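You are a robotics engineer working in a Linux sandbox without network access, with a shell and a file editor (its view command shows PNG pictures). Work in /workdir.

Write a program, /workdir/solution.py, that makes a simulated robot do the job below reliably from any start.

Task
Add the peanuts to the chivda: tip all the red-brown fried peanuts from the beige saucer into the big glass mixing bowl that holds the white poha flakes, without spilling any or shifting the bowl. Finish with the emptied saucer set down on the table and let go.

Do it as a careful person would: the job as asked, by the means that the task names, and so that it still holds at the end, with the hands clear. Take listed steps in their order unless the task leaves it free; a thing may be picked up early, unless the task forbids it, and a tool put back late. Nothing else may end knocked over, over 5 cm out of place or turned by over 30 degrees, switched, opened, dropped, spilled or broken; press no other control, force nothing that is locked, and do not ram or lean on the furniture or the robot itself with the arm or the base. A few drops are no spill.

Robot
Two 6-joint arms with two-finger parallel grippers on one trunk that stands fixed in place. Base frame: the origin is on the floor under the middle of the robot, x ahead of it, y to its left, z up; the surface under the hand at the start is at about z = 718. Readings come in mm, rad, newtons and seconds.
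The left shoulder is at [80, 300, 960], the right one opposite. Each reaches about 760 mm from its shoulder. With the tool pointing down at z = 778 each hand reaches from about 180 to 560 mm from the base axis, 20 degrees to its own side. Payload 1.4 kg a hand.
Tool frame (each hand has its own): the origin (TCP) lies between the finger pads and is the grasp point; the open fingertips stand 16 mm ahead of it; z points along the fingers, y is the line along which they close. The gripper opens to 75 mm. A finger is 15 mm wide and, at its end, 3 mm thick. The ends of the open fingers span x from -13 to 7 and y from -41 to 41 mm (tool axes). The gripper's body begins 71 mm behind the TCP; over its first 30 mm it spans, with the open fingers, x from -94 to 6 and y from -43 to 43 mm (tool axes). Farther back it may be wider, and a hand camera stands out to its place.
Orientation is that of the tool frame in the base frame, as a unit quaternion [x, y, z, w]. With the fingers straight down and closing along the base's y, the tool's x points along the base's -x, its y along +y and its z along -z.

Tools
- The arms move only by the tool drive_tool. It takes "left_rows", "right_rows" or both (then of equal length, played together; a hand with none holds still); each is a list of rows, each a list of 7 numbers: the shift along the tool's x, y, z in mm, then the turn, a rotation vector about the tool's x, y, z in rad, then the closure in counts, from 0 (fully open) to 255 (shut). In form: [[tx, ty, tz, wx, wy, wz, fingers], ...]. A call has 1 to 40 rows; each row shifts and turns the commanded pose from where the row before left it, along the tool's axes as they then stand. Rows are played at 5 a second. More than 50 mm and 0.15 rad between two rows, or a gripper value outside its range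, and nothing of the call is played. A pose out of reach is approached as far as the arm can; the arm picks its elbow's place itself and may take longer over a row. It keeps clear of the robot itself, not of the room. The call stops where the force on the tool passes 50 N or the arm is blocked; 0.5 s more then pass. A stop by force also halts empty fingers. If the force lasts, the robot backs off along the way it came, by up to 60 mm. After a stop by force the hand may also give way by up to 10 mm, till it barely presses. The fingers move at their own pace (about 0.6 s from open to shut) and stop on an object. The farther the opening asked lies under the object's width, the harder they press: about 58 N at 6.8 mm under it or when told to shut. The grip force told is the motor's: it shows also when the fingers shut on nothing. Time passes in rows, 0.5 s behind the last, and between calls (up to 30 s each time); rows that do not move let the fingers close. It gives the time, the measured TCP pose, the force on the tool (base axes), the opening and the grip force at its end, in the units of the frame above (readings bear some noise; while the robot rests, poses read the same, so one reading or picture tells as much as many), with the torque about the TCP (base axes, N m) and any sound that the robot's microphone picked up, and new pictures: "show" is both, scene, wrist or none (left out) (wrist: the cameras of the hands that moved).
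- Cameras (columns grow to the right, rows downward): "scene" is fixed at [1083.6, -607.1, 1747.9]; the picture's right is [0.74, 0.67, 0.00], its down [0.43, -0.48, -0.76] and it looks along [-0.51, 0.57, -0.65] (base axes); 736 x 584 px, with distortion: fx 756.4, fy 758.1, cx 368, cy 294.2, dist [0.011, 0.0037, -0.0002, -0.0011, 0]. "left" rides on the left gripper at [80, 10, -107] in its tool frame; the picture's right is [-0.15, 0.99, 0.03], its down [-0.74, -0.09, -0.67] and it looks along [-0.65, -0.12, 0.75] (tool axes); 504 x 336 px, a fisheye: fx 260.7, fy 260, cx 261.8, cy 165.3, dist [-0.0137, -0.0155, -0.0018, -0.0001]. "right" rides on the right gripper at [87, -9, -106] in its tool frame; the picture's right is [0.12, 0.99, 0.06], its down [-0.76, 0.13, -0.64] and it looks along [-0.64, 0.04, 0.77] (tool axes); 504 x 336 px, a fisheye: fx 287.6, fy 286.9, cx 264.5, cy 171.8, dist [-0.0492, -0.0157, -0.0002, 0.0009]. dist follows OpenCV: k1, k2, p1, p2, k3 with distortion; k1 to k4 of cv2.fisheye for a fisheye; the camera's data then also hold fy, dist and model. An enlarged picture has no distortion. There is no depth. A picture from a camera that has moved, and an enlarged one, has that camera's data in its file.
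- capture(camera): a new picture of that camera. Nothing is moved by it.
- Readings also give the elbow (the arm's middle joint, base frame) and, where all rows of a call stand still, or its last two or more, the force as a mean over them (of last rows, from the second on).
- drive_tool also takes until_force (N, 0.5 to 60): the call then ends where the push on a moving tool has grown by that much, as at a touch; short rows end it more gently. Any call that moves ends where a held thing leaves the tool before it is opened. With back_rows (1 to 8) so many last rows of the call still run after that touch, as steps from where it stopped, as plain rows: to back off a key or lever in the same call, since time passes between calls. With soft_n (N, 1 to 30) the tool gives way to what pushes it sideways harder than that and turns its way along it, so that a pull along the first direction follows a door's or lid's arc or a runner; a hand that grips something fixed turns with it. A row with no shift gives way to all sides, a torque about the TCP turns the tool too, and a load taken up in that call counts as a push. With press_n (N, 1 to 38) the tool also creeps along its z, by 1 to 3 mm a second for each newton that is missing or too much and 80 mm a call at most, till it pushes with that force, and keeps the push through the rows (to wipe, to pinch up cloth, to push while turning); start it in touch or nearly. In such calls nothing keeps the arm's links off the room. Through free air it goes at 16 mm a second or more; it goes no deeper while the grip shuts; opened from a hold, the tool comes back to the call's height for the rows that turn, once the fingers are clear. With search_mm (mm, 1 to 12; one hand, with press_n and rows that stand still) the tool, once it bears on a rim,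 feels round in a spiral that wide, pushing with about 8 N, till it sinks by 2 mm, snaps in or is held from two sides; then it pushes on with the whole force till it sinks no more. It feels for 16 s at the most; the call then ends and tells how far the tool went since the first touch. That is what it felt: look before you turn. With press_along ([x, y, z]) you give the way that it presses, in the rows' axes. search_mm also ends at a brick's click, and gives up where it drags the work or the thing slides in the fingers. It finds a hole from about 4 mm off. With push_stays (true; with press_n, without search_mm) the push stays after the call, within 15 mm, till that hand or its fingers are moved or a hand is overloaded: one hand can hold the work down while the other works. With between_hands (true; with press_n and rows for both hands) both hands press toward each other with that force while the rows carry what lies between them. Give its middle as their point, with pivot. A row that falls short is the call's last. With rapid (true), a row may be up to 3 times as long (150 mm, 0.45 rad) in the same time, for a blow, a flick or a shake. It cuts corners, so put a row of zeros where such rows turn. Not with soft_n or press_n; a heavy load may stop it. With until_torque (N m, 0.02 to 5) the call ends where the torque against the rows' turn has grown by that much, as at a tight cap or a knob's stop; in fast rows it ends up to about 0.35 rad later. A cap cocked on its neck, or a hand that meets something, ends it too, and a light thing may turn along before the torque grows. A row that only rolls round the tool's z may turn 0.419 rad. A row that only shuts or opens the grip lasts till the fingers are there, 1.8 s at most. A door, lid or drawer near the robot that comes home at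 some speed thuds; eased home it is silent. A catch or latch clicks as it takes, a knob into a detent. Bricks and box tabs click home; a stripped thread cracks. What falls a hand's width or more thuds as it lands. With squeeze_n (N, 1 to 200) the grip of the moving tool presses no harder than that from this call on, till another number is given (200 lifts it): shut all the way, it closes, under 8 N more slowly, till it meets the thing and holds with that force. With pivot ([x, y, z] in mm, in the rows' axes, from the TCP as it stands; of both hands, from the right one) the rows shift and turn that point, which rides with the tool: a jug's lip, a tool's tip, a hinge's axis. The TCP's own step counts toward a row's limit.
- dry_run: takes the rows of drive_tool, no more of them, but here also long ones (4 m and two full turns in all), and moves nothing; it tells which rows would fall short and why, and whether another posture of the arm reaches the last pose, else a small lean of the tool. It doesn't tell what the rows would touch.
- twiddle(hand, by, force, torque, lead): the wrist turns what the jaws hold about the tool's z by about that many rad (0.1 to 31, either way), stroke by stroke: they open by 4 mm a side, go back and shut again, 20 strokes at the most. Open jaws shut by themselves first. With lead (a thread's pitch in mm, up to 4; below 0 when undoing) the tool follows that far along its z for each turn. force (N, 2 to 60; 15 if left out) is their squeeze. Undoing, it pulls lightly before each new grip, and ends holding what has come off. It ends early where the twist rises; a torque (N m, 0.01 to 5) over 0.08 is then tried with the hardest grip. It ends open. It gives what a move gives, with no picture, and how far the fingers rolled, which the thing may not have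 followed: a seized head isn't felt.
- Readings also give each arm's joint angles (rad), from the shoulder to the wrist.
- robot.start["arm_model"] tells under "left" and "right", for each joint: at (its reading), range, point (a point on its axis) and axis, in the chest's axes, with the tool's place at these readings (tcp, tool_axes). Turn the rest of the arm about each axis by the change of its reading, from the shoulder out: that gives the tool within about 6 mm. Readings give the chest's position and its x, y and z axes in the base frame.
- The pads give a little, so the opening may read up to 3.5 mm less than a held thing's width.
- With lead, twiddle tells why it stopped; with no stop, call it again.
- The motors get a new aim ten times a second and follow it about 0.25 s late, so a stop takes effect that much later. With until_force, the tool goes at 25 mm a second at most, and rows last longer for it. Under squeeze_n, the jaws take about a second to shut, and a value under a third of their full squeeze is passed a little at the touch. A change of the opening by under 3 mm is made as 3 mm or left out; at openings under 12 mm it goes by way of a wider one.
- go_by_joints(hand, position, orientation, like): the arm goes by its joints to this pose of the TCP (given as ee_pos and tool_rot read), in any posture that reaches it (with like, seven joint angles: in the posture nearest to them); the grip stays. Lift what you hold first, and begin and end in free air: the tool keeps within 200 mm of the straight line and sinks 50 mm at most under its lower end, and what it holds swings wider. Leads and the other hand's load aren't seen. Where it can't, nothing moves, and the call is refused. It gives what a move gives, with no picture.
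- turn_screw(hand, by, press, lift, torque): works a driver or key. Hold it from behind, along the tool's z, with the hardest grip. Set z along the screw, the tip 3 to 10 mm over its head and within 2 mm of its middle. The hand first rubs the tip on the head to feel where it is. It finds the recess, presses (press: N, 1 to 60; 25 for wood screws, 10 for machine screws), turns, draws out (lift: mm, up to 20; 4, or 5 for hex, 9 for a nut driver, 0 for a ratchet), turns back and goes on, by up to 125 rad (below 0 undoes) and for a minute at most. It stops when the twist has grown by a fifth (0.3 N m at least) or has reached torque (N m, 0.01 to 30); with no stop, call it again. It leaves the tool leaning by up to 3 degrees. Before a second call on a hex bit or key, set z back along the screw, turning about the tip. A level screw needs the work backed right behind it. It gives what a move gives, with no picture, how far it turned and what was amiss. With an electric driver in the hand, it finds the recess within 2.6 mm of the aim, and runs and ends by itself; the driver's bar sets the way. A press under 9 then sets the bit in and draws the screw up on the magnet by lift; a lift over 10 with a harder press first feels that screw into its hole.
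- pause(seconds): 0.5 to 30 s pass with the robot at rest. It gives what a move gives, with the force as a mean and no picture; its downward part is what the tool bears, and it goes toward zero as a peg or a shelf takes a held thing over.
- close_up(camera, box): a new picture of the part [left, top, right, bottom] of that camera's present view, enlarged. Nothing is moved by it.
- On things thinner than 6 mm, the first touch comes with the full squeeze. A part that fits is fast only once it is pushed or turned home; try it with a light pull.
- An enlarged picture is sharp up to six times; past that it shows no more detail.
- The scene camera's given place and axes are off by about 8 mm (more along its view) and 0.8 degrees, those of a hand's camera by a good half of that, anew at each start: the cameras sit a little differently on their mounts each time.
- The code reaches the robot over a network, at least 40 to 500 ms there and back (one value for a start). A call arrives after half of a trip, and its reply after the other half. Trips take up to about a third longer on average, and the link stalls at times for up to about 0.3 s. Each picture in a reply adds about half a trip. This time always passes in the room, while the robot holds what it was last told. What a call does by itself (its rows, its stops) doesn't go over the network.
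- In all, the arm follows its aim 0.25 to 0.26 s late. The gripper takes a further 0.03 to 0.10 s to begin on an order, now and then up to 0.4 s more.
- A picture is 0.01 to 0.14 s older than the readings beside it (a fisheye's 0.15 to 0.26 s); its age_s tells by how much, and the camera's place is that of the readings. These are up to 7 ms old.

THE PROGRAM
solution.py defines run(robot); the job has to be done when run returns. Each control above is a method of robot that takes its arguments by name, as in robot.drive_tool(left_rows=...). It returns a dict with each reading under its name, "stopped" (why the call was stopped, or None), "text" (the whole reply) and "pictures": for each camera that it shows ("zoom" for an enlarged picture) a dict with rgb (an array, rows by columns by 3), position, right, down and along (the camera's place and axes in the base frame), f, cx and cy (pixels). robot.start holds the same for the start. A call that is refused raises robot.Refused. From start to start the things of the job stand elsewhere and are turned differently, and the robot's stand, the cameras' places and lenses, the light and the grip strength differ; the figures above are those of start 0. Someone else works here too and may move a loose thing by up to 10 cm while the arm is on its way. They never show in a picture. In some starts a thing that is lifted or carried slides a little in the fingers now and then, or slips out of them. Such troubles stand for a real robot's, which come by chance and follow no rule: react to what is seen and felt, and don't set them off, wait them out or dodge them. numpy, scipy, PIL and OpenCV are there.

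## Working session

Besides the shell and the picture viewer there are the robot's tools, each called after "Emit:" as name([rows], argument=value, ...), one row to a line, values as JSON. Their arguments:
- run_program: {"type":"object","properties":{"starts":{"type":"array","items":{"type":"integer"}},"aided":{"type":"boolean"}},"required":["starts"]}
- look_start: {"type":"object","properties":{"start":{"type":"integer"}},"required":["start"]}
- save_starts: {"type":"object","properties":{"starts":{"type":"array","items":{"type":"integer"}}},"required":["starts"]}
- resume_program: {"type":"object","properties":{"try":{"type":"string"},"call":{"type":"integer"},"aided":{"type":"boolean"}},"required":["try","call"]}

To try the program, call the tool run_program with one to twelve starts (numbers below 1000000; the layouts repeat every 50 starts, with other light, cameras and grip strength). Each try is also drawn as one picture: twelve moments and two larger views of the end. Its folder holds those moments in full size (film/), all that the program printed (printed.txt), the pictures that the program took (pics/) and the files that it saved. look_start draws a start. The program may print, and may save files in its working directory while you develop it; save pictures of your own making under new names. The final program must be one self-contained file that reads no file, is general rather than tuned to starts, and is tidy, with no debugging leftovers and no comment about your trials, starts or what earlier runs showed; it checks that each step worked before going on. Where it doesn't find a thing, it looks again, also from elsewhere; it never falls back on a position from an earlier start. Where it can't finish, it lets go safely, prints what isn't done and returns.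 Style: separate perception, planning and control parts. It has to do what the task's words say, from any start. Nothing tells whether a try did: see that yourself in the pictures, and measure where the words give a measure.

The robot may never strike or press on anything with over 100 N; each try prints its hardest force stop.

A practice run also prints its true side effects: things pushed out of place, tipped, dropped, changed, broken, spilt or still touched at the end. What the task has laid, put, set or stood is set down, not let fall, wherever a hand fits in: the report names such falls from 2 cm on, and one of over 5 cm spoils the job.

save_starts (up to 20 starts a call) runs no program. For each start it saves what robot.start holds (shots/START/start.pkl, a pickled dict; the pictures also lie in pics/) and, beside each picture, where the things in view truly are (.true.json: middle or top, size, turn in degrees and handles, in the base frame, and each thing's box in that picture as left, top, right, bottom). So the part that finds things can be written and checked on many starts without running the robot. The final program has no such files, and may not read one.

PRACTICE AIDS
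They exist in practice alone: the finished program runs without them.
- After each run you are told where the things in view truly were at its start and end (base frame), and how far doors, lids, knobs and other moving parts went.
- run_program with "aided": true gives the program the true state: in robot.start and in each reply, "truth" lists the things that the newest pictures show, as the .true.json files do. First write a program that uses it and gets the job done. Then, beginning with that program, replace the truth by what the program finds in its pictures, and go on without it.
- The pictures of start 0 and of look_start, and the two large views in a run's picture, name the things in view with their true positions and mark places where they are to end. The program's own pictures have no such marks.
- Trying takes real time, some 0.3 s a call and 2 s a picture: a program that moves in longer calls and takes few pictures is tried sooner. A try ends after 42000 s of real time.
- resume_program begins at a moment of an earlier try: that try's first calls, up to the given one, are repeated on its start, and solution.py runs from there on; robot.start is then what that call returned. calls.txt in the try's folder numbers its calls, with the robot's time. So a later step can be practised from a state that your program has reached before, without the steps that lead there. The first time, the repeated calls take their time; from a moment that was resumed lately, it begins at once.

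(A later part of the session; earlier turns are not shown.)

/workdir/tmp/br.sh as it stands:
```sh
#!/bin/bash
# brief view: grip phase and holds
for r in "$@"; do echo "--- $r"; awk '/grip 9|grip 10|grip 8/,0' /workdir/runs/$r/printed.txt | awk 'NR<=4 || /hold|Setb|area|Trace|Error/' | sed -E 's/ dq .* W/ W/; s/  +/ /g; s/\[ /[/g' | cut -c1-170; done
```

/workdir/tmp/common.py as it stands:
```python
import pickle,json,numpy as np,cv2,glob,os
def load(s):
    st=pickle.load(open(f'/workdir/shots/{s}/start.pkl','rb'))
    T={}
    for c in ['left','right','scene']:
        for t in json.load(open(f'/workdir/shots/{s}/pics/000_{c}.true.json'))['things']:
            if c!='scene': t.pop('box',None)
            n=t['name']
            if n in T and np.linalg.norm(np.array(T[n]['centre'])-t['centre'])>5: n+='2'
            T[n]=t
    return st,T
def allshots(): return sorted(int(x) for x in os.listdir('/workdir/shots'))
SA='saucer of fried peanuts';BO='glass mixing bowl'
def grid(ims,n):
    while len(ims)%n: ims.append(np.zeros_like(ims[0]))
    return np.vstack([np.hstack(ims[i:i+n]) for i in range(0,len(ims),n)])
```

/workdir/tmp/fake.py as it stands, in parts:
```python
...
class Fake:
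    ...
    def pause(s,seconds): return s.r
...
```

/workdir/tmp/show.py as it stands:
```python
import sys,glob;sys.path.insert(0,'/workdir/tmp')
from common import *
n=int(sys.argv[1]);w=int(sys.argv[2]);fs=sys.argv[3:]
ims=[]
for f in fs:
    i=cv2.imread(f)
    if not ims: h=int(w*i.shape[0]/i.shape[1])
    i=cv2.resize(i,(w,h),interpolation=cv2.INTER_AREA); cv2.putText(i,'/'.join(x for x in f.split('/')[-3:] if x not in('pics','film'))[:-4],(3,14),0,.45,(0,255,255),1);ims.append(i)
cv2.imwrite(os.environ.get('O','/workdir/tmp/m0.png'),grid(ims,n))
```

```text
                                                                                                                                                                                                                                                                                                                                                                                                                                                                                                                                                                                                                                                                                                                                                                                                                                                                                                                                                                                                                                                                                                                                                                                                                                                                                                                                                                                                                                                                                                                                                                                                                                                                                                                                                                                                                                                                                                  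                                                                                                                                                                                                                                                                                                                                                                                                                                                                                                                                                                                                                                                                                        end 131.6

start 10: the program ran to its end; ended at 160 s after 66 calls; force stops 0; side effects: none; picture: runs/020_start10/film.png
truly, at the start (base frame, mm): saucer of fried peanuts middle [414.0, -81.0, 862.0], turned -46.0 degrees; glass mixing bowl middle [818.0, 256.0, 920.0], turned 145.0 degrees; napkin middle [690.0, -426.0, 849.0], its own corners [[585.0, -313.0, 847.0], [585.0, -320.0, 849.0], [593.0, -318.0, 850.0], [597.0, -315.0, 851.0]], 26% lying open; spoon middle [687.0, -169.0, 857.0], turned -3.0 degrees; teaspoon middle [727.0, -256.0, 855.0], turned -31.0 degrees; round wooden board middle [813.0, 269.0, 861.0], turned -92.0 degrees; saucer of chana dal middle [702.0, 595.0, 859.0], turned -45.0 degrees; salt cup middle [833.0, -239.0, 859.0], turned -100.0 degrees; openwork place mat middle [836.0, 271.0, 848.0], turned -92.0 degrees
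truly, at the end (base frame, mm): saucer of fried peanuts middle [414.0, -81.0, 862.0], turned -44.0 degrees; glass mixing bowl middle [818.0, 256.0, 920.0], turned 145.0 degrees; napkin middle [690.0, -426.0, 849.0], its own corners [[585.0, -313.0, 847.0], [585.0, -320.0, 849.0], [593.0, -318.0, 850.0], [597.0, -315.0, 851.0]], 26% lying open
                                                                                                                                                                                                                                                                                                                                                                                                                                                                                                                                                                                                                                                                                                                                                                                                                                                                                                                                                                                                                                                                                                                                                                                                                                                                                                                                                                                                                                                                                                                                                                                                                                                                                                                                                                                                                                                                                                                                                                                                                                                                                                                                   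                                                                                                                                                                                                                                                                                                                                                                                                                                                       end 160.0

start 13: the program ran to its end; ended at 283 s after 146 calls; force stops 0; side effects: none; picture: runs/020_start13/film.png
truly, at the start (base frame, mm): saucer of fried peanuts middle [371.0, -83.0, 753.0], turned 67.0 degrees; glass mixing bowl middle [682.0, 178.0, 804.0], turned -29.0 degrees; saucer of chana dal middle [538.0, 457.0, 750.0], turned -90.0 degrees; spoon middle [586.0, -247.0, 748.0], turned 1.0 degrees; teaspoon middle [621.0, -316.0, 746.0], turned 18.0 degrees; napkin middle [627.0, -439.0, 741.0], its own corners [[524.0, -352.0, 740.0], [525.0, -358.0, 741.0], [531.0, -356.0, 742.0], [534.0, -353.0, 744.0]], 26% lying open; steel snack bowl middle [447.0, 577.0, 760.0], turned -99.0 degrees; round wooden board middle [660.0, 177.0, 752.0], turned -85.0 degrees; openwork place mat middle [680.0, 181.0, 740.0], turned -85.0 degrees; flowered plate middle [638.0, -83.0, 751.0], turned -57.0 degrees; salt cup middle [723.0, -225.0, 750.0], turned -59.0 degrees; artificial fir tree middle [762.0, 335.0, 823.0], turned -85.0 degrees; steel snack bowl middle [621.0, 581.0, 760.0], turned -63.0 degrees; kitchen scale tare button middle [409.0, 688.0, 758.0], slid to -0.0 (shut 0.0, open 2.0); turmeric cup middle [782.0, -347.0, 750.0], turned -141.0 degrees; chilli cup middle [758.0, -157.0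, 750.0], turned -37.0 degrees
truly, at the end (base frame, mm): saucer of fried peanuts middle [364.0, -70.0, 753.0], turned 58.0 degrees; glass mixing bowl middle [682.0, 178.0, 804.0], turned -29.0 degrees; saucer of chana dal middle [538.0, 457.0, 750.0], turned -90.0 degrees; steel snack bowl middle [447.0, 577.0, 760.0], turned -99.0 degrees
truly, parts that move: kitchen scale tare button slides from 0 (shut) to 2 (open) mm: -0 at the start, -0 to -0 on the way, -0 at the end
                                                                                                                                                                                                                                                                                                                                                                                                                                                                                                                                                                                                                                                                                                                                                                                                                                                                                                                                                                                                                                                                                                                                                                                                                                                                                                                                                                                                                                                                                                                                                                                                                                                                                                                                                                                                                                                                                                                                                                                     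                                                                                                                                                                                                                                                                                                                                                                                                                                                                                                                                                                                                     end 282.6

start 17: the program ran to its end; ended at 134 s after 63 calls; force stops 0; side effects: none; picture: runs/020_start17/film.png
truly, at the start (base frame, mm): saucer of fried peanuts middle [387.0, -37.0, 847.0], turned 164.0 degrees; glass mixing bowl middle [763.0, 95.0, 904.0], turned 133.0 degrees; spoon middle [636.0, -350.0, 841.0], turned -10.0 degrees; teaspoon middle [640.0, -409.0, 839.0], turned -24.0 degrees; flowered plate middle [689.0, -178.0, 845.0], turned -68.0 degrees; napkin middle [604.0, -568.0, 834.0], its own corners [[508.0, -451.0, 833.0], [507.0, -458.0, 834.0], [515.0, -456.0, 835.0], [519.0, -454.0, 836.0]], 26% lying open; steel snack bowl middle [627.0, 564.0, 855.0], turned -128.0 degrees; saucer of chana dal middle [763.0, 426.0, 844.0], turned -130.0 degrees; salt cup middle [783.0, -427.0, 844.0], turned -146.0 degrees; round wooden board middle [767.0, 104.0, 846.0], turned -96.0 degrees; chilli cup middle [825.0, -258.0, 844.0], turned -142.0 degrees; sugar cup middle [827.0, -353.0, 845.0], turned -67.0 degrees; openwork place mat middle [789.0, 104.0, 833.0], turned -96.0 degrees
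truly, at the end (base frame, mm): saucer of fried peanuts middle [386.0, -38.0, 847.0], turned 163.0 degrees; glass mixing bowl middle [763.0, 95.0, 904.0], turned 133.0 degrees; spoon middle [636.0, -350.0, 841.0], turned -10.0 degrees; teaspoon middle [640.0, -409.0, 839.0], turned -24.0 degrees; napkin middle [604.0, -568.0, 834.0], its own corners [[508.0, -451.0, 833.0], [507.0, -458.0, 834.0], [515.0, -456.0, 835.0], [519.0, -454.0, 836.0]], 26% lying open
                                                                                                                                                                                                                                                                                                                                                                                                                                                                                                                                                                                                                                                                                                                                                                                                                                                                                                                                                                                                                                                                                                                                                                                                                                                                                                                                                                                                                                                                                                                                                                                                                                                                                                                                                                                                                                                                                                                                                                                                           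                                                                                                                                                                                                                                                                                                                                                                                                                                                                                                                                                                               end 133.9

start 18: the program ran to its end; ended at 128 s after 59 calls; force stops 0; side effects: none; picture: runs/020_start18/film.png
truly, at the start (base frame, mm): saucer of fried peanuts middle [332.0, -89.0, 823.0], turned 111.0 degrees; glass mixing bowl middle [715.0, 70.0, 879.0], turned -84.0 degrees; saucer of chana dal middle [569.0, 387.0, 819.0], turned -63.0 degrees; spoon middle [566.0, -357.0, 817.0], turned -30.0 degrees; steel snack bowl middle [536.0, 532.0, 830.0], turned -39.0 degrees; flowered plate middle [661.0, -200.0, 820.0], turned -61.0 degrees; teaspoon middle [647.0, -464.0, 816.0], turned 6.0 degrees; napkin middle [621.0, -596.0, 810.0], its own corners [[514.0, -491.0, 808.0], [514.0, -498.0, 810.0], [521.0, -496.0, 811.0], [525.0, -493.0, 812.0]], 26% lying open; round wooden board middle [706.0, 87.0, 821.0], turned -89.0 degrees; kitchen scale tare button middle [519.0, 661.0, 828.0], slid to -0.0 (shut 0.0, open 2.0); steel snack bowl middle [709.0, 525.0, 830.0], turned -46.0 degrees; salt cup middle [772.0, -426.0, 820.0], turned -126.0 degrees; openwork place mat middle [729.0, 90.0, 809.0], turned -89.0 degrees; chilli cup middle [823.0, -320.0, 820.0], turned -121.0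 degrees; artificial fir tree middle [831.0, 255.0, 898.0], turned -89.0 degrees; artificial spider plant middle [824.0, -132.0, 907.0], turned -89.0 degrees
truly, at the end (base frame, mm): saucer of fried peanuts middle [484.0, -45.0, 823.0], turned 137.0 degrees; glass mixing bowl middle [715.0, 70.0, 879.0], turned -84.0 degrees; saucer of chana dal middle [569.0, 387.0, 819.0], turned -63.0 degrees; spoon middle [566.0, -357.0, 817.0], turned -30.0 degrees; steel snack bowl middle [536.0, 532.0, 830.0], turned -39.0 degrees; teaspoon middle [647.0, -464.0, 816.0], turned 6.0 degrees
truly, parts that move: kitchen scale tare button slides from 0 (shut) to 2 (open) mm: -0 at the start, -0 to -0 on the way, -0 at the end
                                                                                                                                                                                                                                                                                                                                                                                                                                                                                                                                                                                                                                                                                                                                                                                                                                                                                                                                                                                                                                                                                                                                                                                                                                                                                                                                                                                                                                                                                                                                                                                                                                                                                                                               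                                                                                                                                                                                                                                                                                                                                                                                                                                                                                                                                                                                                                                                                                                                                                                                                                                                           end 128.2

start 19: the program ran to its end; ended at 131 s after 60 calls; force stops 0; side effects: none; picture: runs/020_start19/film.png
truly, at the start (base frame, mm): saucer of fried peanuts middle [402.0, 18.0, 778.0], turned -4.0 degrees; glass mixing bowl middle [739.0, 174.0, 829.0], turned -47.0 degrees; spoon middle [570.0, -247.0, 773.0], turned 14.0 degrees; saucer of chana dal middle [611.0, 434.0, 775.0], turned -138.0 degrees; teaspoon middle [631.0, -321.0, 771.0], turned -4.0 degrees; napkin middle [636.0, -460.0, 766.0], its own corners [[539.0, -363.0, 765.0], [539.0, -369.0, 766.0], [546.0, -367.0, 767.0], [549.0, -365.0, 768.0]], 26% lying open; steel snack bowl middle [567.0, 582.0, 785.0], turned -73.0 degrees; flowered plate middle [677.0, -99.0, 776.0], turned -62.0 degrees; round wooden board middle [721.0, 162.0, 777.0], turned -90.0 degrees; salt cup middle [757.0, -322.0, 775.0], turned -48.0 degrees; openwork place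 mat middle [742.0, 165.0, 765.0], turned -90.0 degrees; steel snack bowl middle [704.0, 576.0, 785.0], turned -72.0 degrees; kitchen scale tare button middle [548.0, 703.0, 782.0], slid to -0.0 (shut 0.0, open 2.0); artificial fir tree middle [837.0, 314.0, 848.0], turned -90.0 degrees
truly, at the end (base frame, mm): saucer of fried peanuts middle [394.0, 23.0, 778.0], turned -5.0 degrees; glass mixing bowl middle [739.0, 174.0, 829.0], turned -47.0 degrees; spoon middle [570.0, -247.0, 773.0], turned 14.0 degrees; saucer of chana dal middle [611.0, 434.0, 775.0], turned -138.0 degrees
truly, parts that move: kitchen scale tare button slides from 0 (shut) to 2 (open) mm: -0 at the start, -0 to -0 on the way, -0 at the end
                                                                                                                                                                                                                                                                                                                                                                                                                                                                                                                                                                                                                                                                                                                                                                                                                                                                                                                                                                                                                                                                                                                                                                                                                                                                                                                                                                                                                                                                                                                                                                                                                                                                                                                               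                                                                                                                                                                                                                                                                                                                                                                                                                                                                                                                                                                                                                                                                                                                                                                                                                                                           end 130.7

start 20: the program ran to its end; ended at 260 s after 130 calls; force stops 0; side effects: none; picture: runs/020_start20/film.png
truly, at the start (base frame, mm): saucer of fried peanuts middle [380.0, -49.0, 784.0], turned 164.0 degrees; glass mixing bowl middle [677.0, 19.0, 836.0], turned 68.0 degrees; saucer of chana dal middle [546.0, 335.0, 781.0], turned -47.0 degrees; spoon middle [497.0, -379.0, 778.0], turned -25.0 degrees; teaspoon middle [478.0, -440.0, 777.0], turned -22.0 degrees; flowered plate middle [595.0, -216.0, 781.0], turned -66.0 degrees; steel snack bowl middle [520.0, 496.0, 791.0], turned -103.0 degrees; salt cup middle [641.0, -376.0, 781.0], turned -140.0 degrees; napkin middle [528.0, -580.0, 772.0], its own corners [[436.0, -475.0, 770.0], [435.0, -481.0, 772.0], [443.0, -479.0, 772.0], [446.0, -477.0, 774.0]], 26% lying open; steel snack bowl middle [658.0, 474.0, 791.0], turned -148.0 degrees; kitchen scale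 tare button middle [529.0, 614.0, 788.0], slid to -0.0 (shut 0.0, open 2.0); chilli cup middle [750.0, -302.0, 781.0], turned -95.0 degrees; turmeric cup middle [690.0, -508.0, 781.0], turned -131.0 degrees; round wooden board middle [659.0, 47.0, 783.0], turned -94.0 degrees; artificial spider plant middle [752.0, -165.0, 863.0], turned -94.0 degrees; openwork place mat middle [680.0, 48.0, 771.0], turned -94.0 degrees
truly, at the end (base frame, mm): saucer of fried peanuts middle [362.0, -32.0, 784.0], turned 167.0 degrees; glass mixing bowl middle [677.0, 19.0, 836.0], turned 68.0 degrees; saucer of chana dal middle [546.0, 335.0, 781.0], turned -47.0 degrees; spoon middle [497.0, -379.0, 778.0], turned -25.0 degrees; teaspoon middle [478.0, -440.0, 777.0], turned -22.0 degrees; steel snack bowl middle [520.0, 496.0, 791.0], turned -103.0 degrees; flowered plate middle [595.0, -216.0, 781.0], turned -66.0 degrees; salt cup middle [641.0, -376.0, 781.0], turned -140.0 degrees; napkin middle [528.0, -580.0, 772.0], its own corners [[436.0, -475.0, 770.0], [435.0, -481.0, 772.0], [443.0, -479.0, 772.0], [446.0, -477.0, 774.0]], 26% lying open
truly, parts that move: kitchen scale tare button slides from 0 (shut) to 2 (open) mm: -0 at the start, -0 to -0 on the way, -0 at the end
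                                                                                                                                                                                                                                                                                                                                                                                                                                                                                                                                                                                                                                                                                                                                                                                                                                                                                                                                                                                                                                                                                                                                                                                                                                                                                                                                                                                                                                                                                                                                                                                                                                                                                                                                                                                                                                                                                                                                                                                                                                                                                                                                                                                                                                                                                                                                                                                                                                                                                                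                                                                                          end 260.2

start 22: the program ran to its end; ended at 154 s after 61 calls; force stops 0; side effects: none; picture: runs/020_start22/film.png
truly, at the start (base frame, mm): saucer of fried peanuts middle [348.0, -149.0, 760.0], turned 66.0 degrees; glass mixing bowl middle [687.0, 138.0, 810.0], turned 6.0 degrees; saucer of chana dal middle [528.0, 440.0, 757.0], turned -121.0 degrees; teaspoon middle [632.0, -327.0, 753.0], turned 4.0 degrees; spoon middle [621.0, -249.0, 755.0], turned 2.0 degrees; napkin middle [630.0, -449.0, 748.0], its own corners [[530.0, -359.0, 747.0], [530.0, -365.0, 748.0], [537.0, -362.0, 749.0], [540.0, -360.0, 750.0]], 26% lying open; steel snack bowl middle [501.0, 599.0, 767.0], turned -91.0 degrees; round wooden board middle [683.0, 169.0, 758.0], turned -87.0 degrees; flowered plate middle [653.0, -91.0, 757.0], turned -59.0 degrees; openwork place mat middle [703.0, 173.0, 747.0], turned -87.0 degrees; salt cup middle [754.0, -289.0, 757.0], turned -47.0 degrees; steel snack bowl middle [673.0, 554.0, 767.0], turned -94.0 degrees; artificial fir tree middle [790.0, 325.0, 827.0], turned -87.0 degrees; chilli cup middle [790.0, -195.0, 757.0], turned -80.0 degrees; kitchen scale tare button middle [512.0, 700.0, 764.0], slid to -0.0 (shut 0.0, open 2.0)
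truly, at the end (base frame, mm): saucer of fried peanuts middle [344.0, -136.0, 760.0], turned 65.0 degrees; glass mixing bowl middle [687.0, 138.0, 810.0], turned 6.0 degrees
truly, parts that move: kitchen scale tare button slides from 0 (shut) to 2 (open) mm: -0 at the start, -0 to -0 on the way, -0 at the end
                                                                                                                                                                                                                                                                                                                                                                                                                                                                                                                                                                                                                                                                                                                                                                                                                                                                                                                                                                                                                                                                                                                                                                                                                                                                                                                                                                                                                                                                                                                                                                                                                                                                                                                                                                                                                                                                                                                                                                                                                                                                                                                                                                  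                                                                                                                                                                                                                                                                                                                                                                                                                        end 153.7

start 26: the program ran to its end; ended at 131 s after 64 calls; force stops 0; side effects: spilled 1 ml, and the words allow no drop; picture: runs/020_start26/film.png
truly, at the start (base frame, mm): saucer of fried peanuts middle [391.0, -52.0, 828.0], turned 135.0 degrees; glass mixing bowl middle [757.0, 130.0, 884.0], turned -22.0 degrees; saucer of chana dal middle [563.0, 430.0, 825.0], turned -109.0 degrees; spoon middle [641.0, -329.0, 823.0], turned 41.0 degrees; teaspoon middle [681.0, -405.0, 821.0], turned 13.0 degrees; steel snack bowl middle [556.0, 603.0, 835.0], turned -121.0 degrees; flowered plate middle [711.0, -141.0, 825.0], turned -56.0 degrees; round wooden board middle [727.0, 146.0, 827.0], turned -84.0 degrees; openwork place mat middle [749.0, 152.0, 814.0], turned -84.0 degrees; steel snack bowl middle [676.0, 571.0, 835.0], turned -64.0 degrees; napkin middle [710.0, -535.0, 815.0], its own corners [[594.0, -442.0, 814.0], [595.0, -449.0, 815.0], [602.0, -446.0, 816.0], [605.0, -443.0, 817.0]], 26% lying open; kitchen scale tare button middle [499.0, 705.0, 833.0], slid to -0.0 (shut 0.0, open 2.0); artificial fir tree middle [834.0, 324.0, 899.0], turned -84.0 degrees
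truly, at the end (base frame, mm): saucer of fried peanuts middle [389.0, -51.0, 828.0], turned 134.0 degrees; glass mixing bowl middle [757.0, 130.0, 884.0], turned -22.0 degrees; saucer of chana dal middle [563.0, 430.0, 825.0], turned -109.0 degrees; spoon middle [641.0, -329.0, 823.0], turned 41.0 degrees
truly, parts that move: kitchen scale tare button slides from 0 (shut) to 2 (open) mm: -0 at the start, -0 to -0 on the way, -0 at the end
                                                                                                                                                                                                                                                                                                                                                                                                                                                                                                                                                                                                                                                                                                                                                                                                                                                                                                                                                                                                                                                                                                                                                                                                                                                                                                                                                                                                                                                                                                                                                                                                                                                                                                                                                                                                                                                                                                                                                                                                                             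                                                                                                                                                                                                                                                                                                                                                                                                                                                                                                                                                             end 131.0

start 27: the program ran to its end; ended at 156 s after 62 calls; force stops 0; side effects: none; picture: runs/020_start27/film.png
truly, at the start (base frame, mm): saucer of fried peanuts middle [382.0, 29.0, 825.0], turned -165.0 degrees; glass mixing bowl middle [779.0, 48.0, 880.0], turned -2.0 degrees; spoon middle [618.0, -333.0, 820.0], turned -22.0 degrees; teaspoon middle [588.0, -454.0, 818.0], turned -9.0 degrees; flowered plate middle [669.0, -205.0, 823.0], turned -68.0 degrees; steel snack bowl middle [625.0, 529.0, 833.0], turned -120.0 degrees; napkin middle [584.0, -586.0, 812.0], its own corners [[491.0, -471.0, 811.0], [491.0, -477.0, 812.0], [498.0, -476.0, 813.0], [502.0, -474.0, 815.0]], 26% lying open; saucer of chana dal middle [720.0, 387.0, 822.0], turned -141.0 degrees; salt cup middle [741.0, -427.0, 822.0], turned -116.0 degrees; kitchen scale tare button middle [639.0, 641.0, 830.0], slid to -0.0 (shut 0.0, open 2.0); round wooden board middle [747.0, 69.0, 824.0], turned -96.0 degrees; chilli cup middle [837.0, -350.0, 822.0], turned -84.0 degrees; artificial spider plant middle [837.0, -157.0, 914.0], turned -96.0 degrees
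truly, at the end (base frame, mm): saucer of fried peanuts middle [387.0, 32.0, 825.0], turned -165.0 degrees; glass mixing bowl middle [779.0, 48.0, 880.0], turned -2.0 degrees; spoon middle [618.0, -333.0, 820.0], turned -22.0 degrees; teaspoon middle [588.0, -454.0, 818.0], turned -9.0 degrees; flowered plate middle [669.0, -205.0, 823.0], turned -68.0 degrees; steel snack bowl middle [625.0, 529.0, 833.0], turned -120.0 degrees
truly, parts that move: kitchen scale tare button slides from 0 (shut) to 2 (open) mm: -0 at the start, -0 to -0 on the way, -0 at the end
                                                                                                                                                                                                                                                                                                                                                                                                                                                                                                                                                                                                                                                                                                                                                                                                                                                                                                                                                                                                                                                                                                                                                                                                                                                                                                                                                                                                                                                                                                                                                                                                                                                                                                                                                                                                                                                                                                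                                                                                                                                                                                                                                                                                                                                                                                                                                                                                                                                                                                                                                                                                          end 155.4
```

```bash
cd /workdir && python3 tmp/sm.py 020
```

```text
* 020_start10 left 1 160.0 s   area ['0.0']
   in [ 2.9 -5.5  9.1] rot [0.7 1.4 1.3] tilt 1.6 | bite -4 -4 -4 -5 -5 -3 -3 -4 -4 -6 -6 -6 -7 -7 | cx -2 -2 -2 -2 -2 -2 -2 -3 -3 -2 -2 -2 -3 -3 | op 4.0
   lip (-15 2 1) (-6 -4 6) (1 0 20) gap 28.0 hand 46.0 bowl SSLLLL
* 020_start13 left -1 left -1 left -1 left -1 282.6 s ['Setback: the left arm was stopped: stopped in row 14 (left hand): the held thing left the tool; the commanded ', 'Setback: the left arm was stopped: stopped in row 9 (left hand): the held thing left the tool; the commanded p', 'Setback: the left arm was stopped: stopped in row 11 (left hand): the held thing left the tool; the commanded ']  area ['0.0']
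   in [ 5.5 -3.7  8.8] rot [-0.4  1.9 -1.7] tilt 2.3 | bite -2 -3 -3 -3 -3 -4 -4 -7 -7 -7 -8 -12 -12 -12 -12 -12 -10 -10 -10 -11 -11 | cx -3 -1 -3 -4 -4 -3 -3 -4 -4 -4 -5 -4 -4 -4 -4 -4 -4 -4 -3 -3 -3 | op 4.9 4.2
   lip (-16 -10 16) (-6 -11 6) (-6 -13 17) gap 29.0 hand 54.0 bowl SSLSSLSSLSSLLlSL
* 020_start17 left 1 133.9 s   area ['0.0']
   in [ 3.3 -4.3  6.8] rot [-0.   1.9  1.8] tilt 3.0 | bite -2 -2 -4 -2 0 -1 -1 -1 -1 -1 -2 -2 -2 0 | cx -7 -7 -7 -7 -6 -6 -6 -6 -6 -6 -6 -6 -6 -6 | op 3.7
   lip (-14 3 14) (-11 3 5) (-9 6 9) gap 29.0 hand 32.0 bowl SSLLLlS
* 020_start18 left -1 128.2 s ['Setback: the left arm was stopped: stopped in row 16 (left hand): the held thing left the tool; the commanded ']  area ['0.0']
   in [ 2.5 -3.2  4.4] rot [ 0.2  2.2 -2.1] tilt 2.5 | bite 0 0 0 -6 -8 -9 -9 -9 -9 -9 -9 -11 -13 | cx -6 -6 -6 -3 -2 -1 -1 -1 -1 -1 -1 -1 -1 | op 4.4 3.8
   lip (-14 -4 13) (-7 -4 5) (-5 -4 13) gap 26.0 hand 45.0 bowl SSLLLL
* 020_start19 left -1 130.7 s   area ['0.0']
   in [ 1.3 -1.   1.7] rot [ 2.9 -2.   1.8] tilt 4.5 | bite -5 -5 -5 -7 -4 -3 -4 -5 -5 -5 -2 -2 -5 -6 | cx -3 -3 -3 -3 -6 -7 -5 -6 -6 -6 -5 -5 -6 -4 | op 4.8 4.6
   lip (-11 -7 13) (-8 -4 5) (-10 -4 17) gap 33.0 hand 43.0 bowl SSLLLL
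* 020_start2 left -1 144.9 s   area ['0.0']
   in [ 1.1 -1.6  3.3] rot [ 0.7  0.9 -0.9] tilt 1.5 | bite 4 4 3 -2 -3 1 -2 -2 -2 -4 -5 -5 -4 -4 | cx -5 -5 -4 -5 -7 -6 -6 -6 -6 -2 -3 -3 1 1 | op 5.0 4.1 3.8 3.6
   lip (-10 -4 13) (-3 -6 -2) (-4 -9 14) gap 26.0 hand 43.0 bowl SSLLlSL
* 020_start20 left -1 left -1 left -1 260.2 s ['Setback: the saucer slid by 8 mm in the fingers', 'Setback: the saucer slid by 7 mm in the fingers']  area ['0.0']
   in [ 6.1 -1.3  5.7] rot [-0.3  0.1 -0.1] tilt 1.9 | bite -4 -11 -16 -15 11 7 4 0 -3 -3 -2 -6 -8 -1 -8 -8 -5 -5 -8 -8 -8 -8 -10 | cx -3 -3 -4 -4 -2 -2 -2 -1 -4 -3 -4 -3 -6 -2 -5 -5 -3 -3 -1 -1 -1 -0 3 | op 5.0 4.3 3.6 4.6
   lip (-12 -6 16) (-7 -7 2) (-6 -11 15) gap 19.0 hand 38.0 bowl SSLSSLSSLLLL
* 020_start22 left -1 153.7 s   area ['0.0']
   in [-0.6  0.   0.4] rot [-1.  -0.6  0.6] tilt 0.8 | bite 5 5 5 6 4 3 0 0 1 1 1 1 1 1 | cx -5 -5 -5 -4 -4 -5 -5 -5 -4 -4 -4 -4 -4 -4 | op 4.2 4.0
   lip (-15 -1 16) (-14 2 11) (-8 3 24) gap 31.0 hand 44.0 bowl SSLLLL
* 020_start23 left -1 137.7 s   area ['0.0']
   in [ 4.8 -2.2  6.6] rot [ 0.   2.3 -2.1] tilt 2.7 | bite 0 2 -1 -1 -1 -1 -4 -4 -3 -3 -3 -3 -3 -3 | cx -1 -3 -1 -3 -3 -3 1 1 2 2 2 2 2 2 | op 5.0 4.6
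   lip (-11 -4 13) (-8 -2 10) (-2 -6 15) gap 25.0 hand 47.0 bowl SSLLLL
* 020_start26 left 1 131.0 s   area ['0.0']
   in [-1.3 -0.5 -0.3] rot [-0.6  1.2  1.1] tilt 1.5 | bite 8 8 8 8 9 9 10 10 10 10 10 7 8 7 | cx -4 -4 -4 -6 -7 -7 -7 -7 -7 -7 -7 -5 -6 -4 | op 5.0 4.8 4.6
   lip (-14 -1 12) (-11 2 6) (-5 1 19) gap 26.0 hand 34.0 bowl SSLLLL
* 020_start27 left -1 155.4 s   area ['0.0']
   in [ 5.2 -1.7  5.3] rot [-0.3  2.  -1.9] tilt 2.2 | bite 0 0 0 0 -3 -3 -3 -1 -0 -2 -2 -2 -3 -0 | cx -2 -2 -2 -2 -3 -3 -3 -0 -2 -1 -2 -2 -2 -2 | op 5.3 5.1
   lip (-14 -8 13) (-10 -5 13) (-6 -4 14) gap 28.0 hand 37.0 bowl SSLLLL
* 020_start6 left 1 131.6 s   area ['0.0']
   in [ 2.4 -2.1  3.9] rot [0.6 0.1 0.1] tilt 1.0 | bite 0 0 0 -2 1 3 3 3 3 3 3 3 3 4 | cx -2 -2 -2 -5 -3 -2 -2 -2 -2 -2 -2 -2 -1 0 | op 5.0 4.7
   lip (-11 1 -0) (-12 0 9) (-7 4 21) gap 23.0 hand 42.0 bowl SSLLLL
```

```bash
cd /workdir && grep -E 'grip|hold|Setb|== |move' runs/020_start13/printed.txt | sed -E 's/ dq .* W/ W/; s/  +/ /g; s/\[ /[/g; s/ zero.*//' | cut -c1-150 | awk '/grip 9/,/Setb|line_up/' | head -60; tmp/br.sh 020_start18 | tail -4;  grep -A6 'put_back' runs/020_start18/printed.txt | cut -c1-170
```

```text
[16 29.6] grip 9.0 7.2 0.1
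[17 31.6] move l err [5.5 -3.7 8.8] W 2.40 f [-2.9, 2.8, 3.8] op 7.6
[18 33.2] grip 0.0 4.9 7.2
[19 34.2] grip 0.0 4.9 31.0
[20 34.2] hold bite [-1.8 3.5] cx -2.6 rot [-0.4 1.9 -1.7] 0.54/0.24 op 4.9 tilt 2.3 true 3 err [1.4 1. -5.9] 
[21 37.2] move l err [-0.3 -0.1 -0.5] W 2.40 f [2.8, -1.1, -5.1] op 4.9
[22 39.2] move l err [0.5 0.2 0.4] W 1.98 f [1.9, -1.9, -4.5] op 4.9
[23 39.2] hold bite [-3. 3.5] cx -1.3 rot [-0.5 1.5 -1.4] 0.56/0.51 op 4.9 tilt 0.6 true 1 err [3.5 1. -4.3] 
Setback: the left arm was stopped: stopped in row 14 (left hand): the held thing left the tool; the commanded pose is now the measured one
[43 78.5] grip 9.0 10.3 0.0
[44 80.5] move l err [4.5 -3.5 7.2] W 1.99 f [-2.2, 2.0, 4.2] op 10.3
[45 81.6] grip 0.0 5.3 4.0
[46 83.1] grip 0.0 4.9 32.6
[47 83.1] hold bite [-2.6 4. ] cx -3.4 rot [0.5 1.6 -1.5] 0.50/0.24 op 4.9 tilt 2.7 true 2 err [-0.6 -0.1 -5.1] 
[48 86.0] move l err [0.6 -0. -2.1] W 1.99 f [1.7, -1.1, -4.2] op 4.9
[49 88.2] move l err [-1.2 1.9 -5.2] W 2.18 f [2.4, -1.6, -4.0] op 4.9
[50 88.2] hold bite [-3. 4.8] cx -3.5 rot [0.3 1.3 -1.2] 0.50/0.40 op 4.9 tilt 1.0 true 2 err [0.1 -0.5 -2.9] 
[51 92.2] move l err [-0.3 2.4 -2.5] W 2.35 f [-0.8, -0.2, -4.7] op 4.9
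[52 92.2] hold bite [-3. 4.8] cx -3.5 rot [0.3 1.3 -1.2] 0.50/0.45 op 4.9 tilt 0.5 true 2 err [1.7 0.4 -3. ] 
[52 92.2] == line_up left -1
[73 132.2] grip 9.0 8.4 0.1
[74 134.1] move l err [5.7 -4.4 7.3] W 2.35 f [-1.9, 2.8, 4.3] op 8.4
[75 135.8] grip 0.0 4.9 6.4
[76 136.7] grip 0.0 4.9 31.5
[77 136.7] hold bite [-3.7 2.2] cx -3.1 rot [-0.6 1.6 -1.5] 0.48/0.26 op 4.9 tilt 1.7 true 2 err [-1.6 -2.7 -6.7] 
[78 139.7] move l err [1.2 0.1 -1.3] W 2.35 f [2.4, -0.2, -6.5] op 4.9
[79 141.9] move l err [0.2 -0.3 -2. ] W 2.45 f [1.8, -1.8, -5.8] op 4.9
[80 141.9] hold bite [-3.7 2.2] cx -3.1 rot [-0.6 1.6 -1.5] 0.49/0.44 op 4.9 tilt 0.3 true 1 err [1.8 -1.7 -3.7] 
Setback: the left arm was stopped: stopped in row 11 (left hand): the held thing left the tool; the commanded pose is now the measured one
[103 184.2] grip 9.0 7.2 0.1
[104 186.1] move l err [5.6 -4.1 8.4] W 2.45 f [-1.8, 2.7, 3.8] op 7.2
[105 187.8] grip 0.0 4.2 6.5
[106 188.7] grip 0.0 4.2 31.5
[107 188.7] hold bite [-7.4 -0.7] cx -4.5 rot [-0.7 0.9 -0.8] 0.53/0.25 op 4.2 tilt 1.4 true 2 err [1.1 -5.9 -6.2] 
[108 191.7] move l err [0.9 -0.6 -0.9] W 2.45 f [1.5, -1.0, -5.1] op 4.2
[109 194.1] move l err [0.5 -0.2 -1. ] W 2.37 f [1.9, -1.4, -5.6] op 4.2
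[110 194.1] hold bite [-7.4 -0.7] cx -4.5 rot [-0.7 0.9 -0.8] 0.56/0.52 op 4.2 tilt 0.1 true 1 err [4.8 -5.7 -4.3] 
[111 197.8] move l err [-1.5 0.2 0.1] W 2.42 f [0.2, -0.6, -5.8] op 4.2
[112 197.8] hold bite [-7.4 -0.7] cx -4.5 rot [-0.7 0.9 -0.8] 0.51/0.48 op 4.2 tilt 0.1 true 1 err [3.5 -6.3 -4.5] 
[112 197.8] == line_up left -1
[48 91.2] hold bite [-11.1 0.7] cx -1.1 rot [0.5 3.6 -3.4] 0.67/0.61 op 3.8 tilt 119.5 true 119 err [3.7 -7.8 7.3] lip [-5. -4. 13.] gap 44 hand 58
[51 103.2] hold bite [-13.4 0.9] cx -1.1 rot [0.3 3.5 -3.3] 0.55/0.48 op 3.8 tilt 0.5 true 2 err [7.4 -0.8 3.3] lip [36. 14. 62.] gap 31 hand 53
Setback: the left arm was stopped: stopped in row 16 (left hand): the held thing left the tool; the commanded pose is now the measured one
[58 123.1] peanut area 0.0
[ 48  91.2] == put_back left -1 zero [ 0.2 -0.1 -0.   1.7  1.1 -1.5] cam [ 3.   0.9 -1.3] F [ 0.2  4.   2.  -1.4 -1.1  1.6]
[ 48  91.2] == level left -1 zero [ 0.2 -0.1 -0.   1.7  1.1 -1.5] cam [ 3.   0.9 -1.3] F [ 0.2  4.   2.  -1.4 -1.1  1.6]
[ 50 103.2] move l err [ 1.6 -0.5 -2.2] dq [-0.   0.7 -0.7  0.2 -0.1  0.4] q [-14.  38.  64.  34.  -6. -87.] W 2.00 f [3.6, -1.4, 0.2] op 3.8
[ 51 103.2] hold bite [-13.4   0.9] cx -1.1 rot [ 0.3  3.5 -3.3] 0.55/0.48 op 3.8 tilt 0.5 true 2 err [ 7.4 -0.8  3.3] lip [36. 14. 62.] gap 31 hand 53
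Setback: the left arm was stopped: stopped in row 16 (left hand): the held thing left the tool; the commanded pose is now the measured one
[ 52 107.6] == let_go left -1 zero [ 0.2 -0.1 -0.   1.7  1.1 -1.5] cam [ 3.   0.9 -1.3] F [ 0.4  1.7  5.  -1.8 -0.9  0.1]
[ 53 108.8] grip 13.0 13.0 0.0
```

View /workdir/runs/020_start26/film.png

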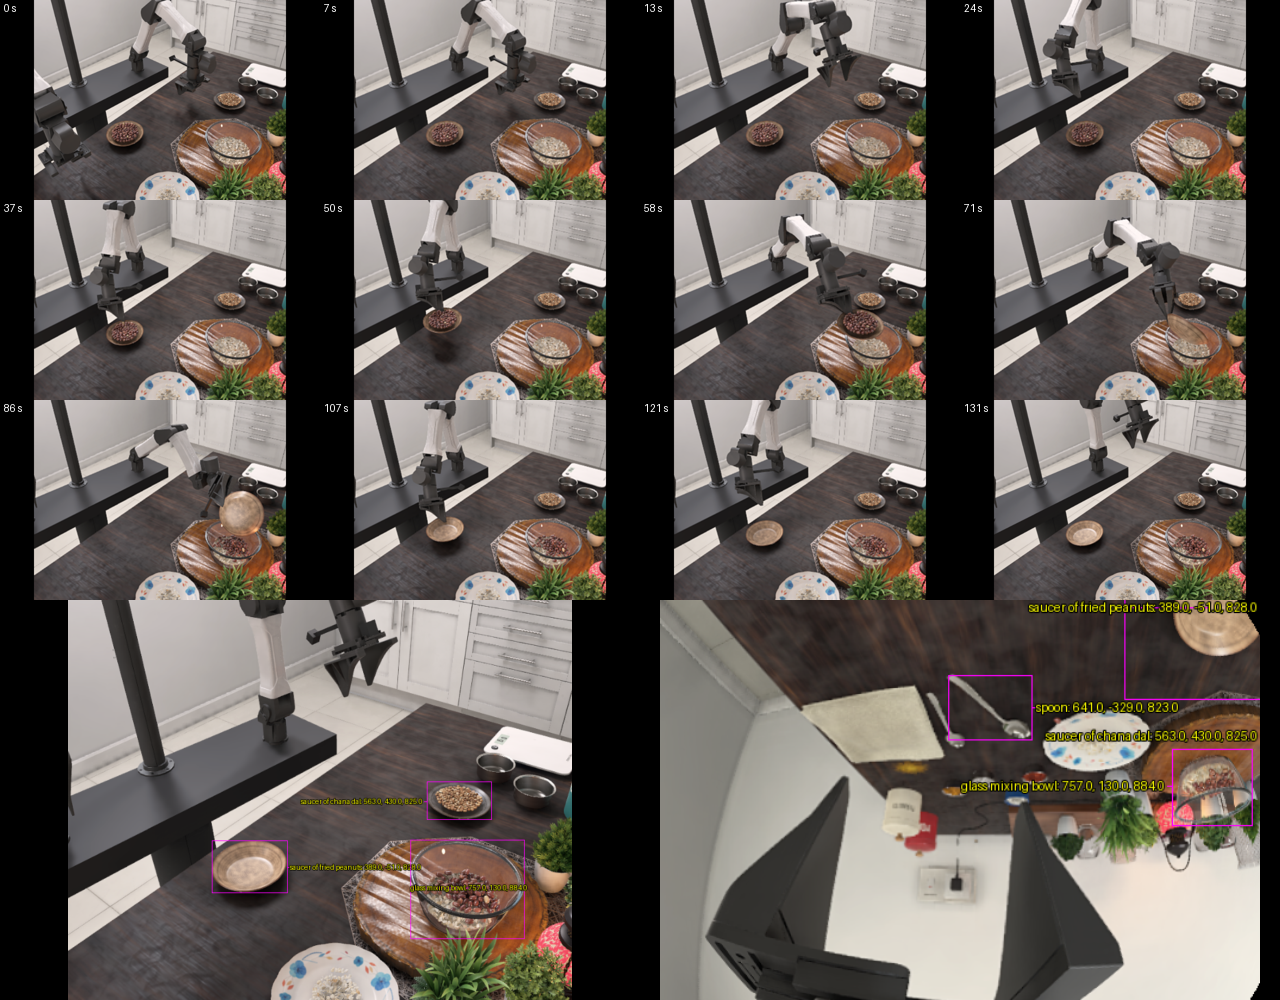

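```bash
cd /workdir && ls runs/020_start26/film runs/020_start26/pics | tr '\n' ' ' | sed 's/[0-9a-z_]*\.json//g; s/[0-9a-z_]*\.true//g'; tmp/br.sh 020_start26 | cut -c1-170 | sed -n 6,19p; python3 - <<'E'
import cv2,glob,numpy as np
F=sorted(glob.glob('/workdir/runs/020_start26/film/*.png')+glob.glob('/workdir/runs/020_start26/film/*.jpg'))
a=cv2.imread(F[1]);b=cv2.imread(F[11])
d=np.clip(cv2.absdiff(cv2.GaussianBlur(a,(0,0),1),cv2.GaussianBlur(b,(0,0),1)).astype(int)*6,0,255).astype(np.uint8)
cv2.imwrite('/workdir/tmp/m0.png',np.hstack([b,d]))
E
```

```text
runs/020_start26/film: 00_0s.png 01_7s.png 02_13s.png 03_24s.png 04_37s.png 05_50s.png 06_58s.png 07_71s.png 08_86s.png 09_107s.png 10_121s.png 11_131s.png  runs/020_start26/pics:  000_left.png  000_right.png  000_scene.png  001_scene.png  005_scene.png  009_left.png  011_left.png  017_left.png  019_left.png  022_left.png  024_left.png  026_left.png  032_left.png  036_left.png  039_left.png  042_left.png  044_left.png  047_left.png  049_left.png  052_left.png  054_left.png  057_left.png  059_left.png  063_left.png  067_left.png  070_left.png  080_left.png [26 41.7] hold bite [8.3 2.1] cx -4.5 rot [-0.6 1.2 1.1] 0.69/0.59 op 5.0 tilt 1.5 true 2 err [-3.7 0.7 0.2] 
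[29 46.5] hold bite [8.3 2.1] cx -4.5 rot [-0.6 1.2 1.1] 0.68/0.67 op 5.0 tilt 1.1 true 1 err [-2.6 0. 1.3] 
[31 50.2] hold bite [8.3 2.1] cx -4.5 rot [-0.6 1.2 1.1] 0.67/0.66 op 5.0 tilt 0.4 true 0 err [-2.3 0.3 1.4] 
[33 57.6] hold bite [7.9 2. ] cx -6.5 rot [-0.3 1.4 1.3] 0.50/0.45 op 5.0 tilt 0.3 true 1 err [-2. 1.1 -0.1] lip [124. 19. 75.] gap 43 hand 50
[35 60.6] hold bite [8.8 2. ] cx -7.0 rot [-0.1 1. 0.9] 0.55/0.49 op 4.8 tilt 20.1 true 20 err [-4.5 -0.6 2.6] lip [13. 12. 50.] gap 42 hand 49
[37 63.8] hold bite [8.8 2. ] cx -7.0 rot [-0.1 1. 0.9] 0.57/0.54 op 4.6 tilt 40.0 true 40 err [-5.8 -2.9 3.5] lip [-5. 4. 19.] gap 29 hand 44
[39 65.6] hold bite [9.5 1.4] cx -6.6 rot [-0.1 1.3 1.2] 0.58/0.53 op 5.0 tilt 39.7 true 40 err [-5.6 -1.6 3.7] lip [-4. 2. 19.] gap 29 hand 42
[41 71.0] hold bite [9.5 1.4] cx -6.6 rot [-0.1 1.3 1.2] 0.58/0.54 op 4.8 tilt 60.1 true 60 err [-5. -1. 4.9] lip [-14. -1. 12.] gap 36 hand 60
[43 74.7] hold bite [9.5 1.4] cx -6.6 rot [-0.1 1.3 1.2] 0.56/0.53 op 4.6 tilt 74.7 true 75 err [-3.1 2.4 6.5] lip [-12. 2. 0.] gap 34 hand 58
[45 78.3] hold bite [9.5 1.4] cx -6.6 rot [-0.1 1.3 1.2] 0.68/0.66 op 4.6 tilt 89.9 true 90 err [-4.1 3.3 4.4] lip [-11. 2. 6.] gap 40 hand 56
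[47 82.1] hold bite [9.5 1.4] cx -6.6 rot [-0.1 1.3 1.2] 0.71/0.69 op 4.6 tilt 105.0 true 105 err [-4. 3.9 3.3] lip [-9. 2. 19.] gap 50 hand 54
[50 88.0] hold bite [7.4 0.6] cx -5.3 rot [-1. 1. 1.] 0.65/0.59 op 4.6 tilt 120.3 true 120 err [-3.3 1. 3.5] lip [-5. 1. 19.] gap 50 hand 42
[53 99.3] hold bite [7.5 0.2] cx -5.9 rot [-0.4 1.1 1. ] 0.57/0.51 op 4.6 tilt 1.3 true 1 err [-4.1 -2.1 1.8] lip [58. -40. 56.] gap 26 hand 34
[55 107.3] hold bite [7. 0.1] cx -4.2 rot [-0.4 0.9 0.8] 0.69/0.63 op 4.6 tilt 0.4 true 1 err [-4.9 0.2 0.9] 
```

View /workdir/tmp/m0.png

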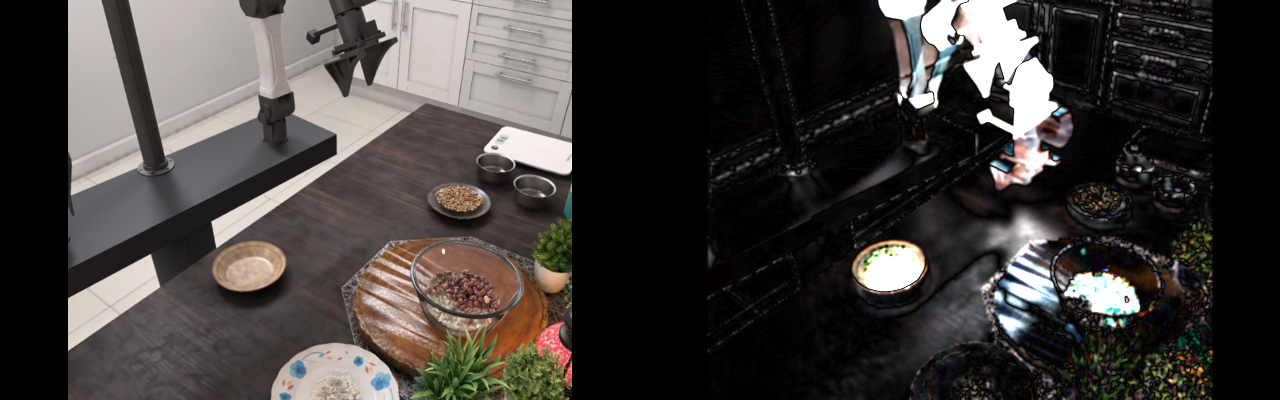

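```bash
cd /workdir/runs/020_start26/pics && python3 /workdir/tmp/show.py 3 504 032_left.png 039_left.png 042_left.png 047_left.png 052_left.png 054_left.png 057_left.png 059_left.png 063_left.png 067_left.png 070_left.png 080_left.png
```

```text
(no output)
```

View /workdir/tmp/m0.png

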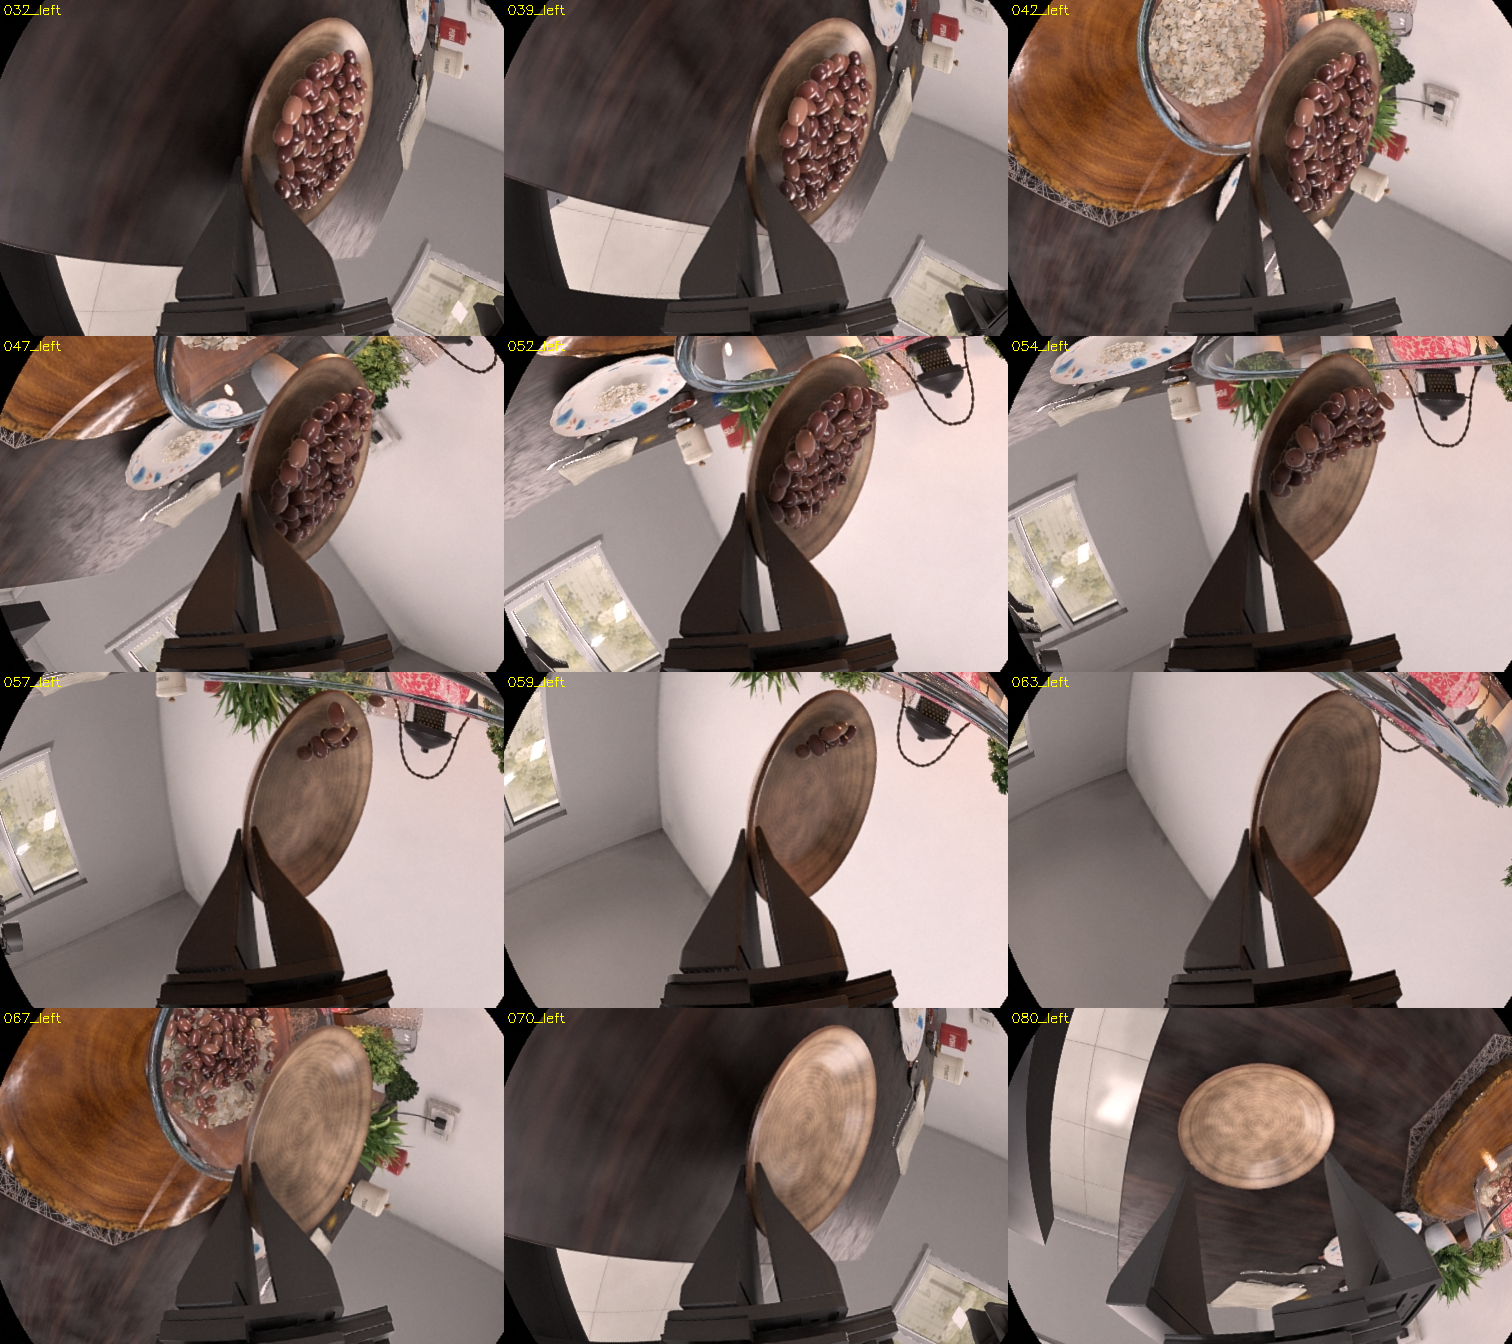

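```bash
cd /workdir && cat > solution.py <<'E'
def run(robot):
    robot.pause(seconds=1.0)
E
```

```text
(no output)
```

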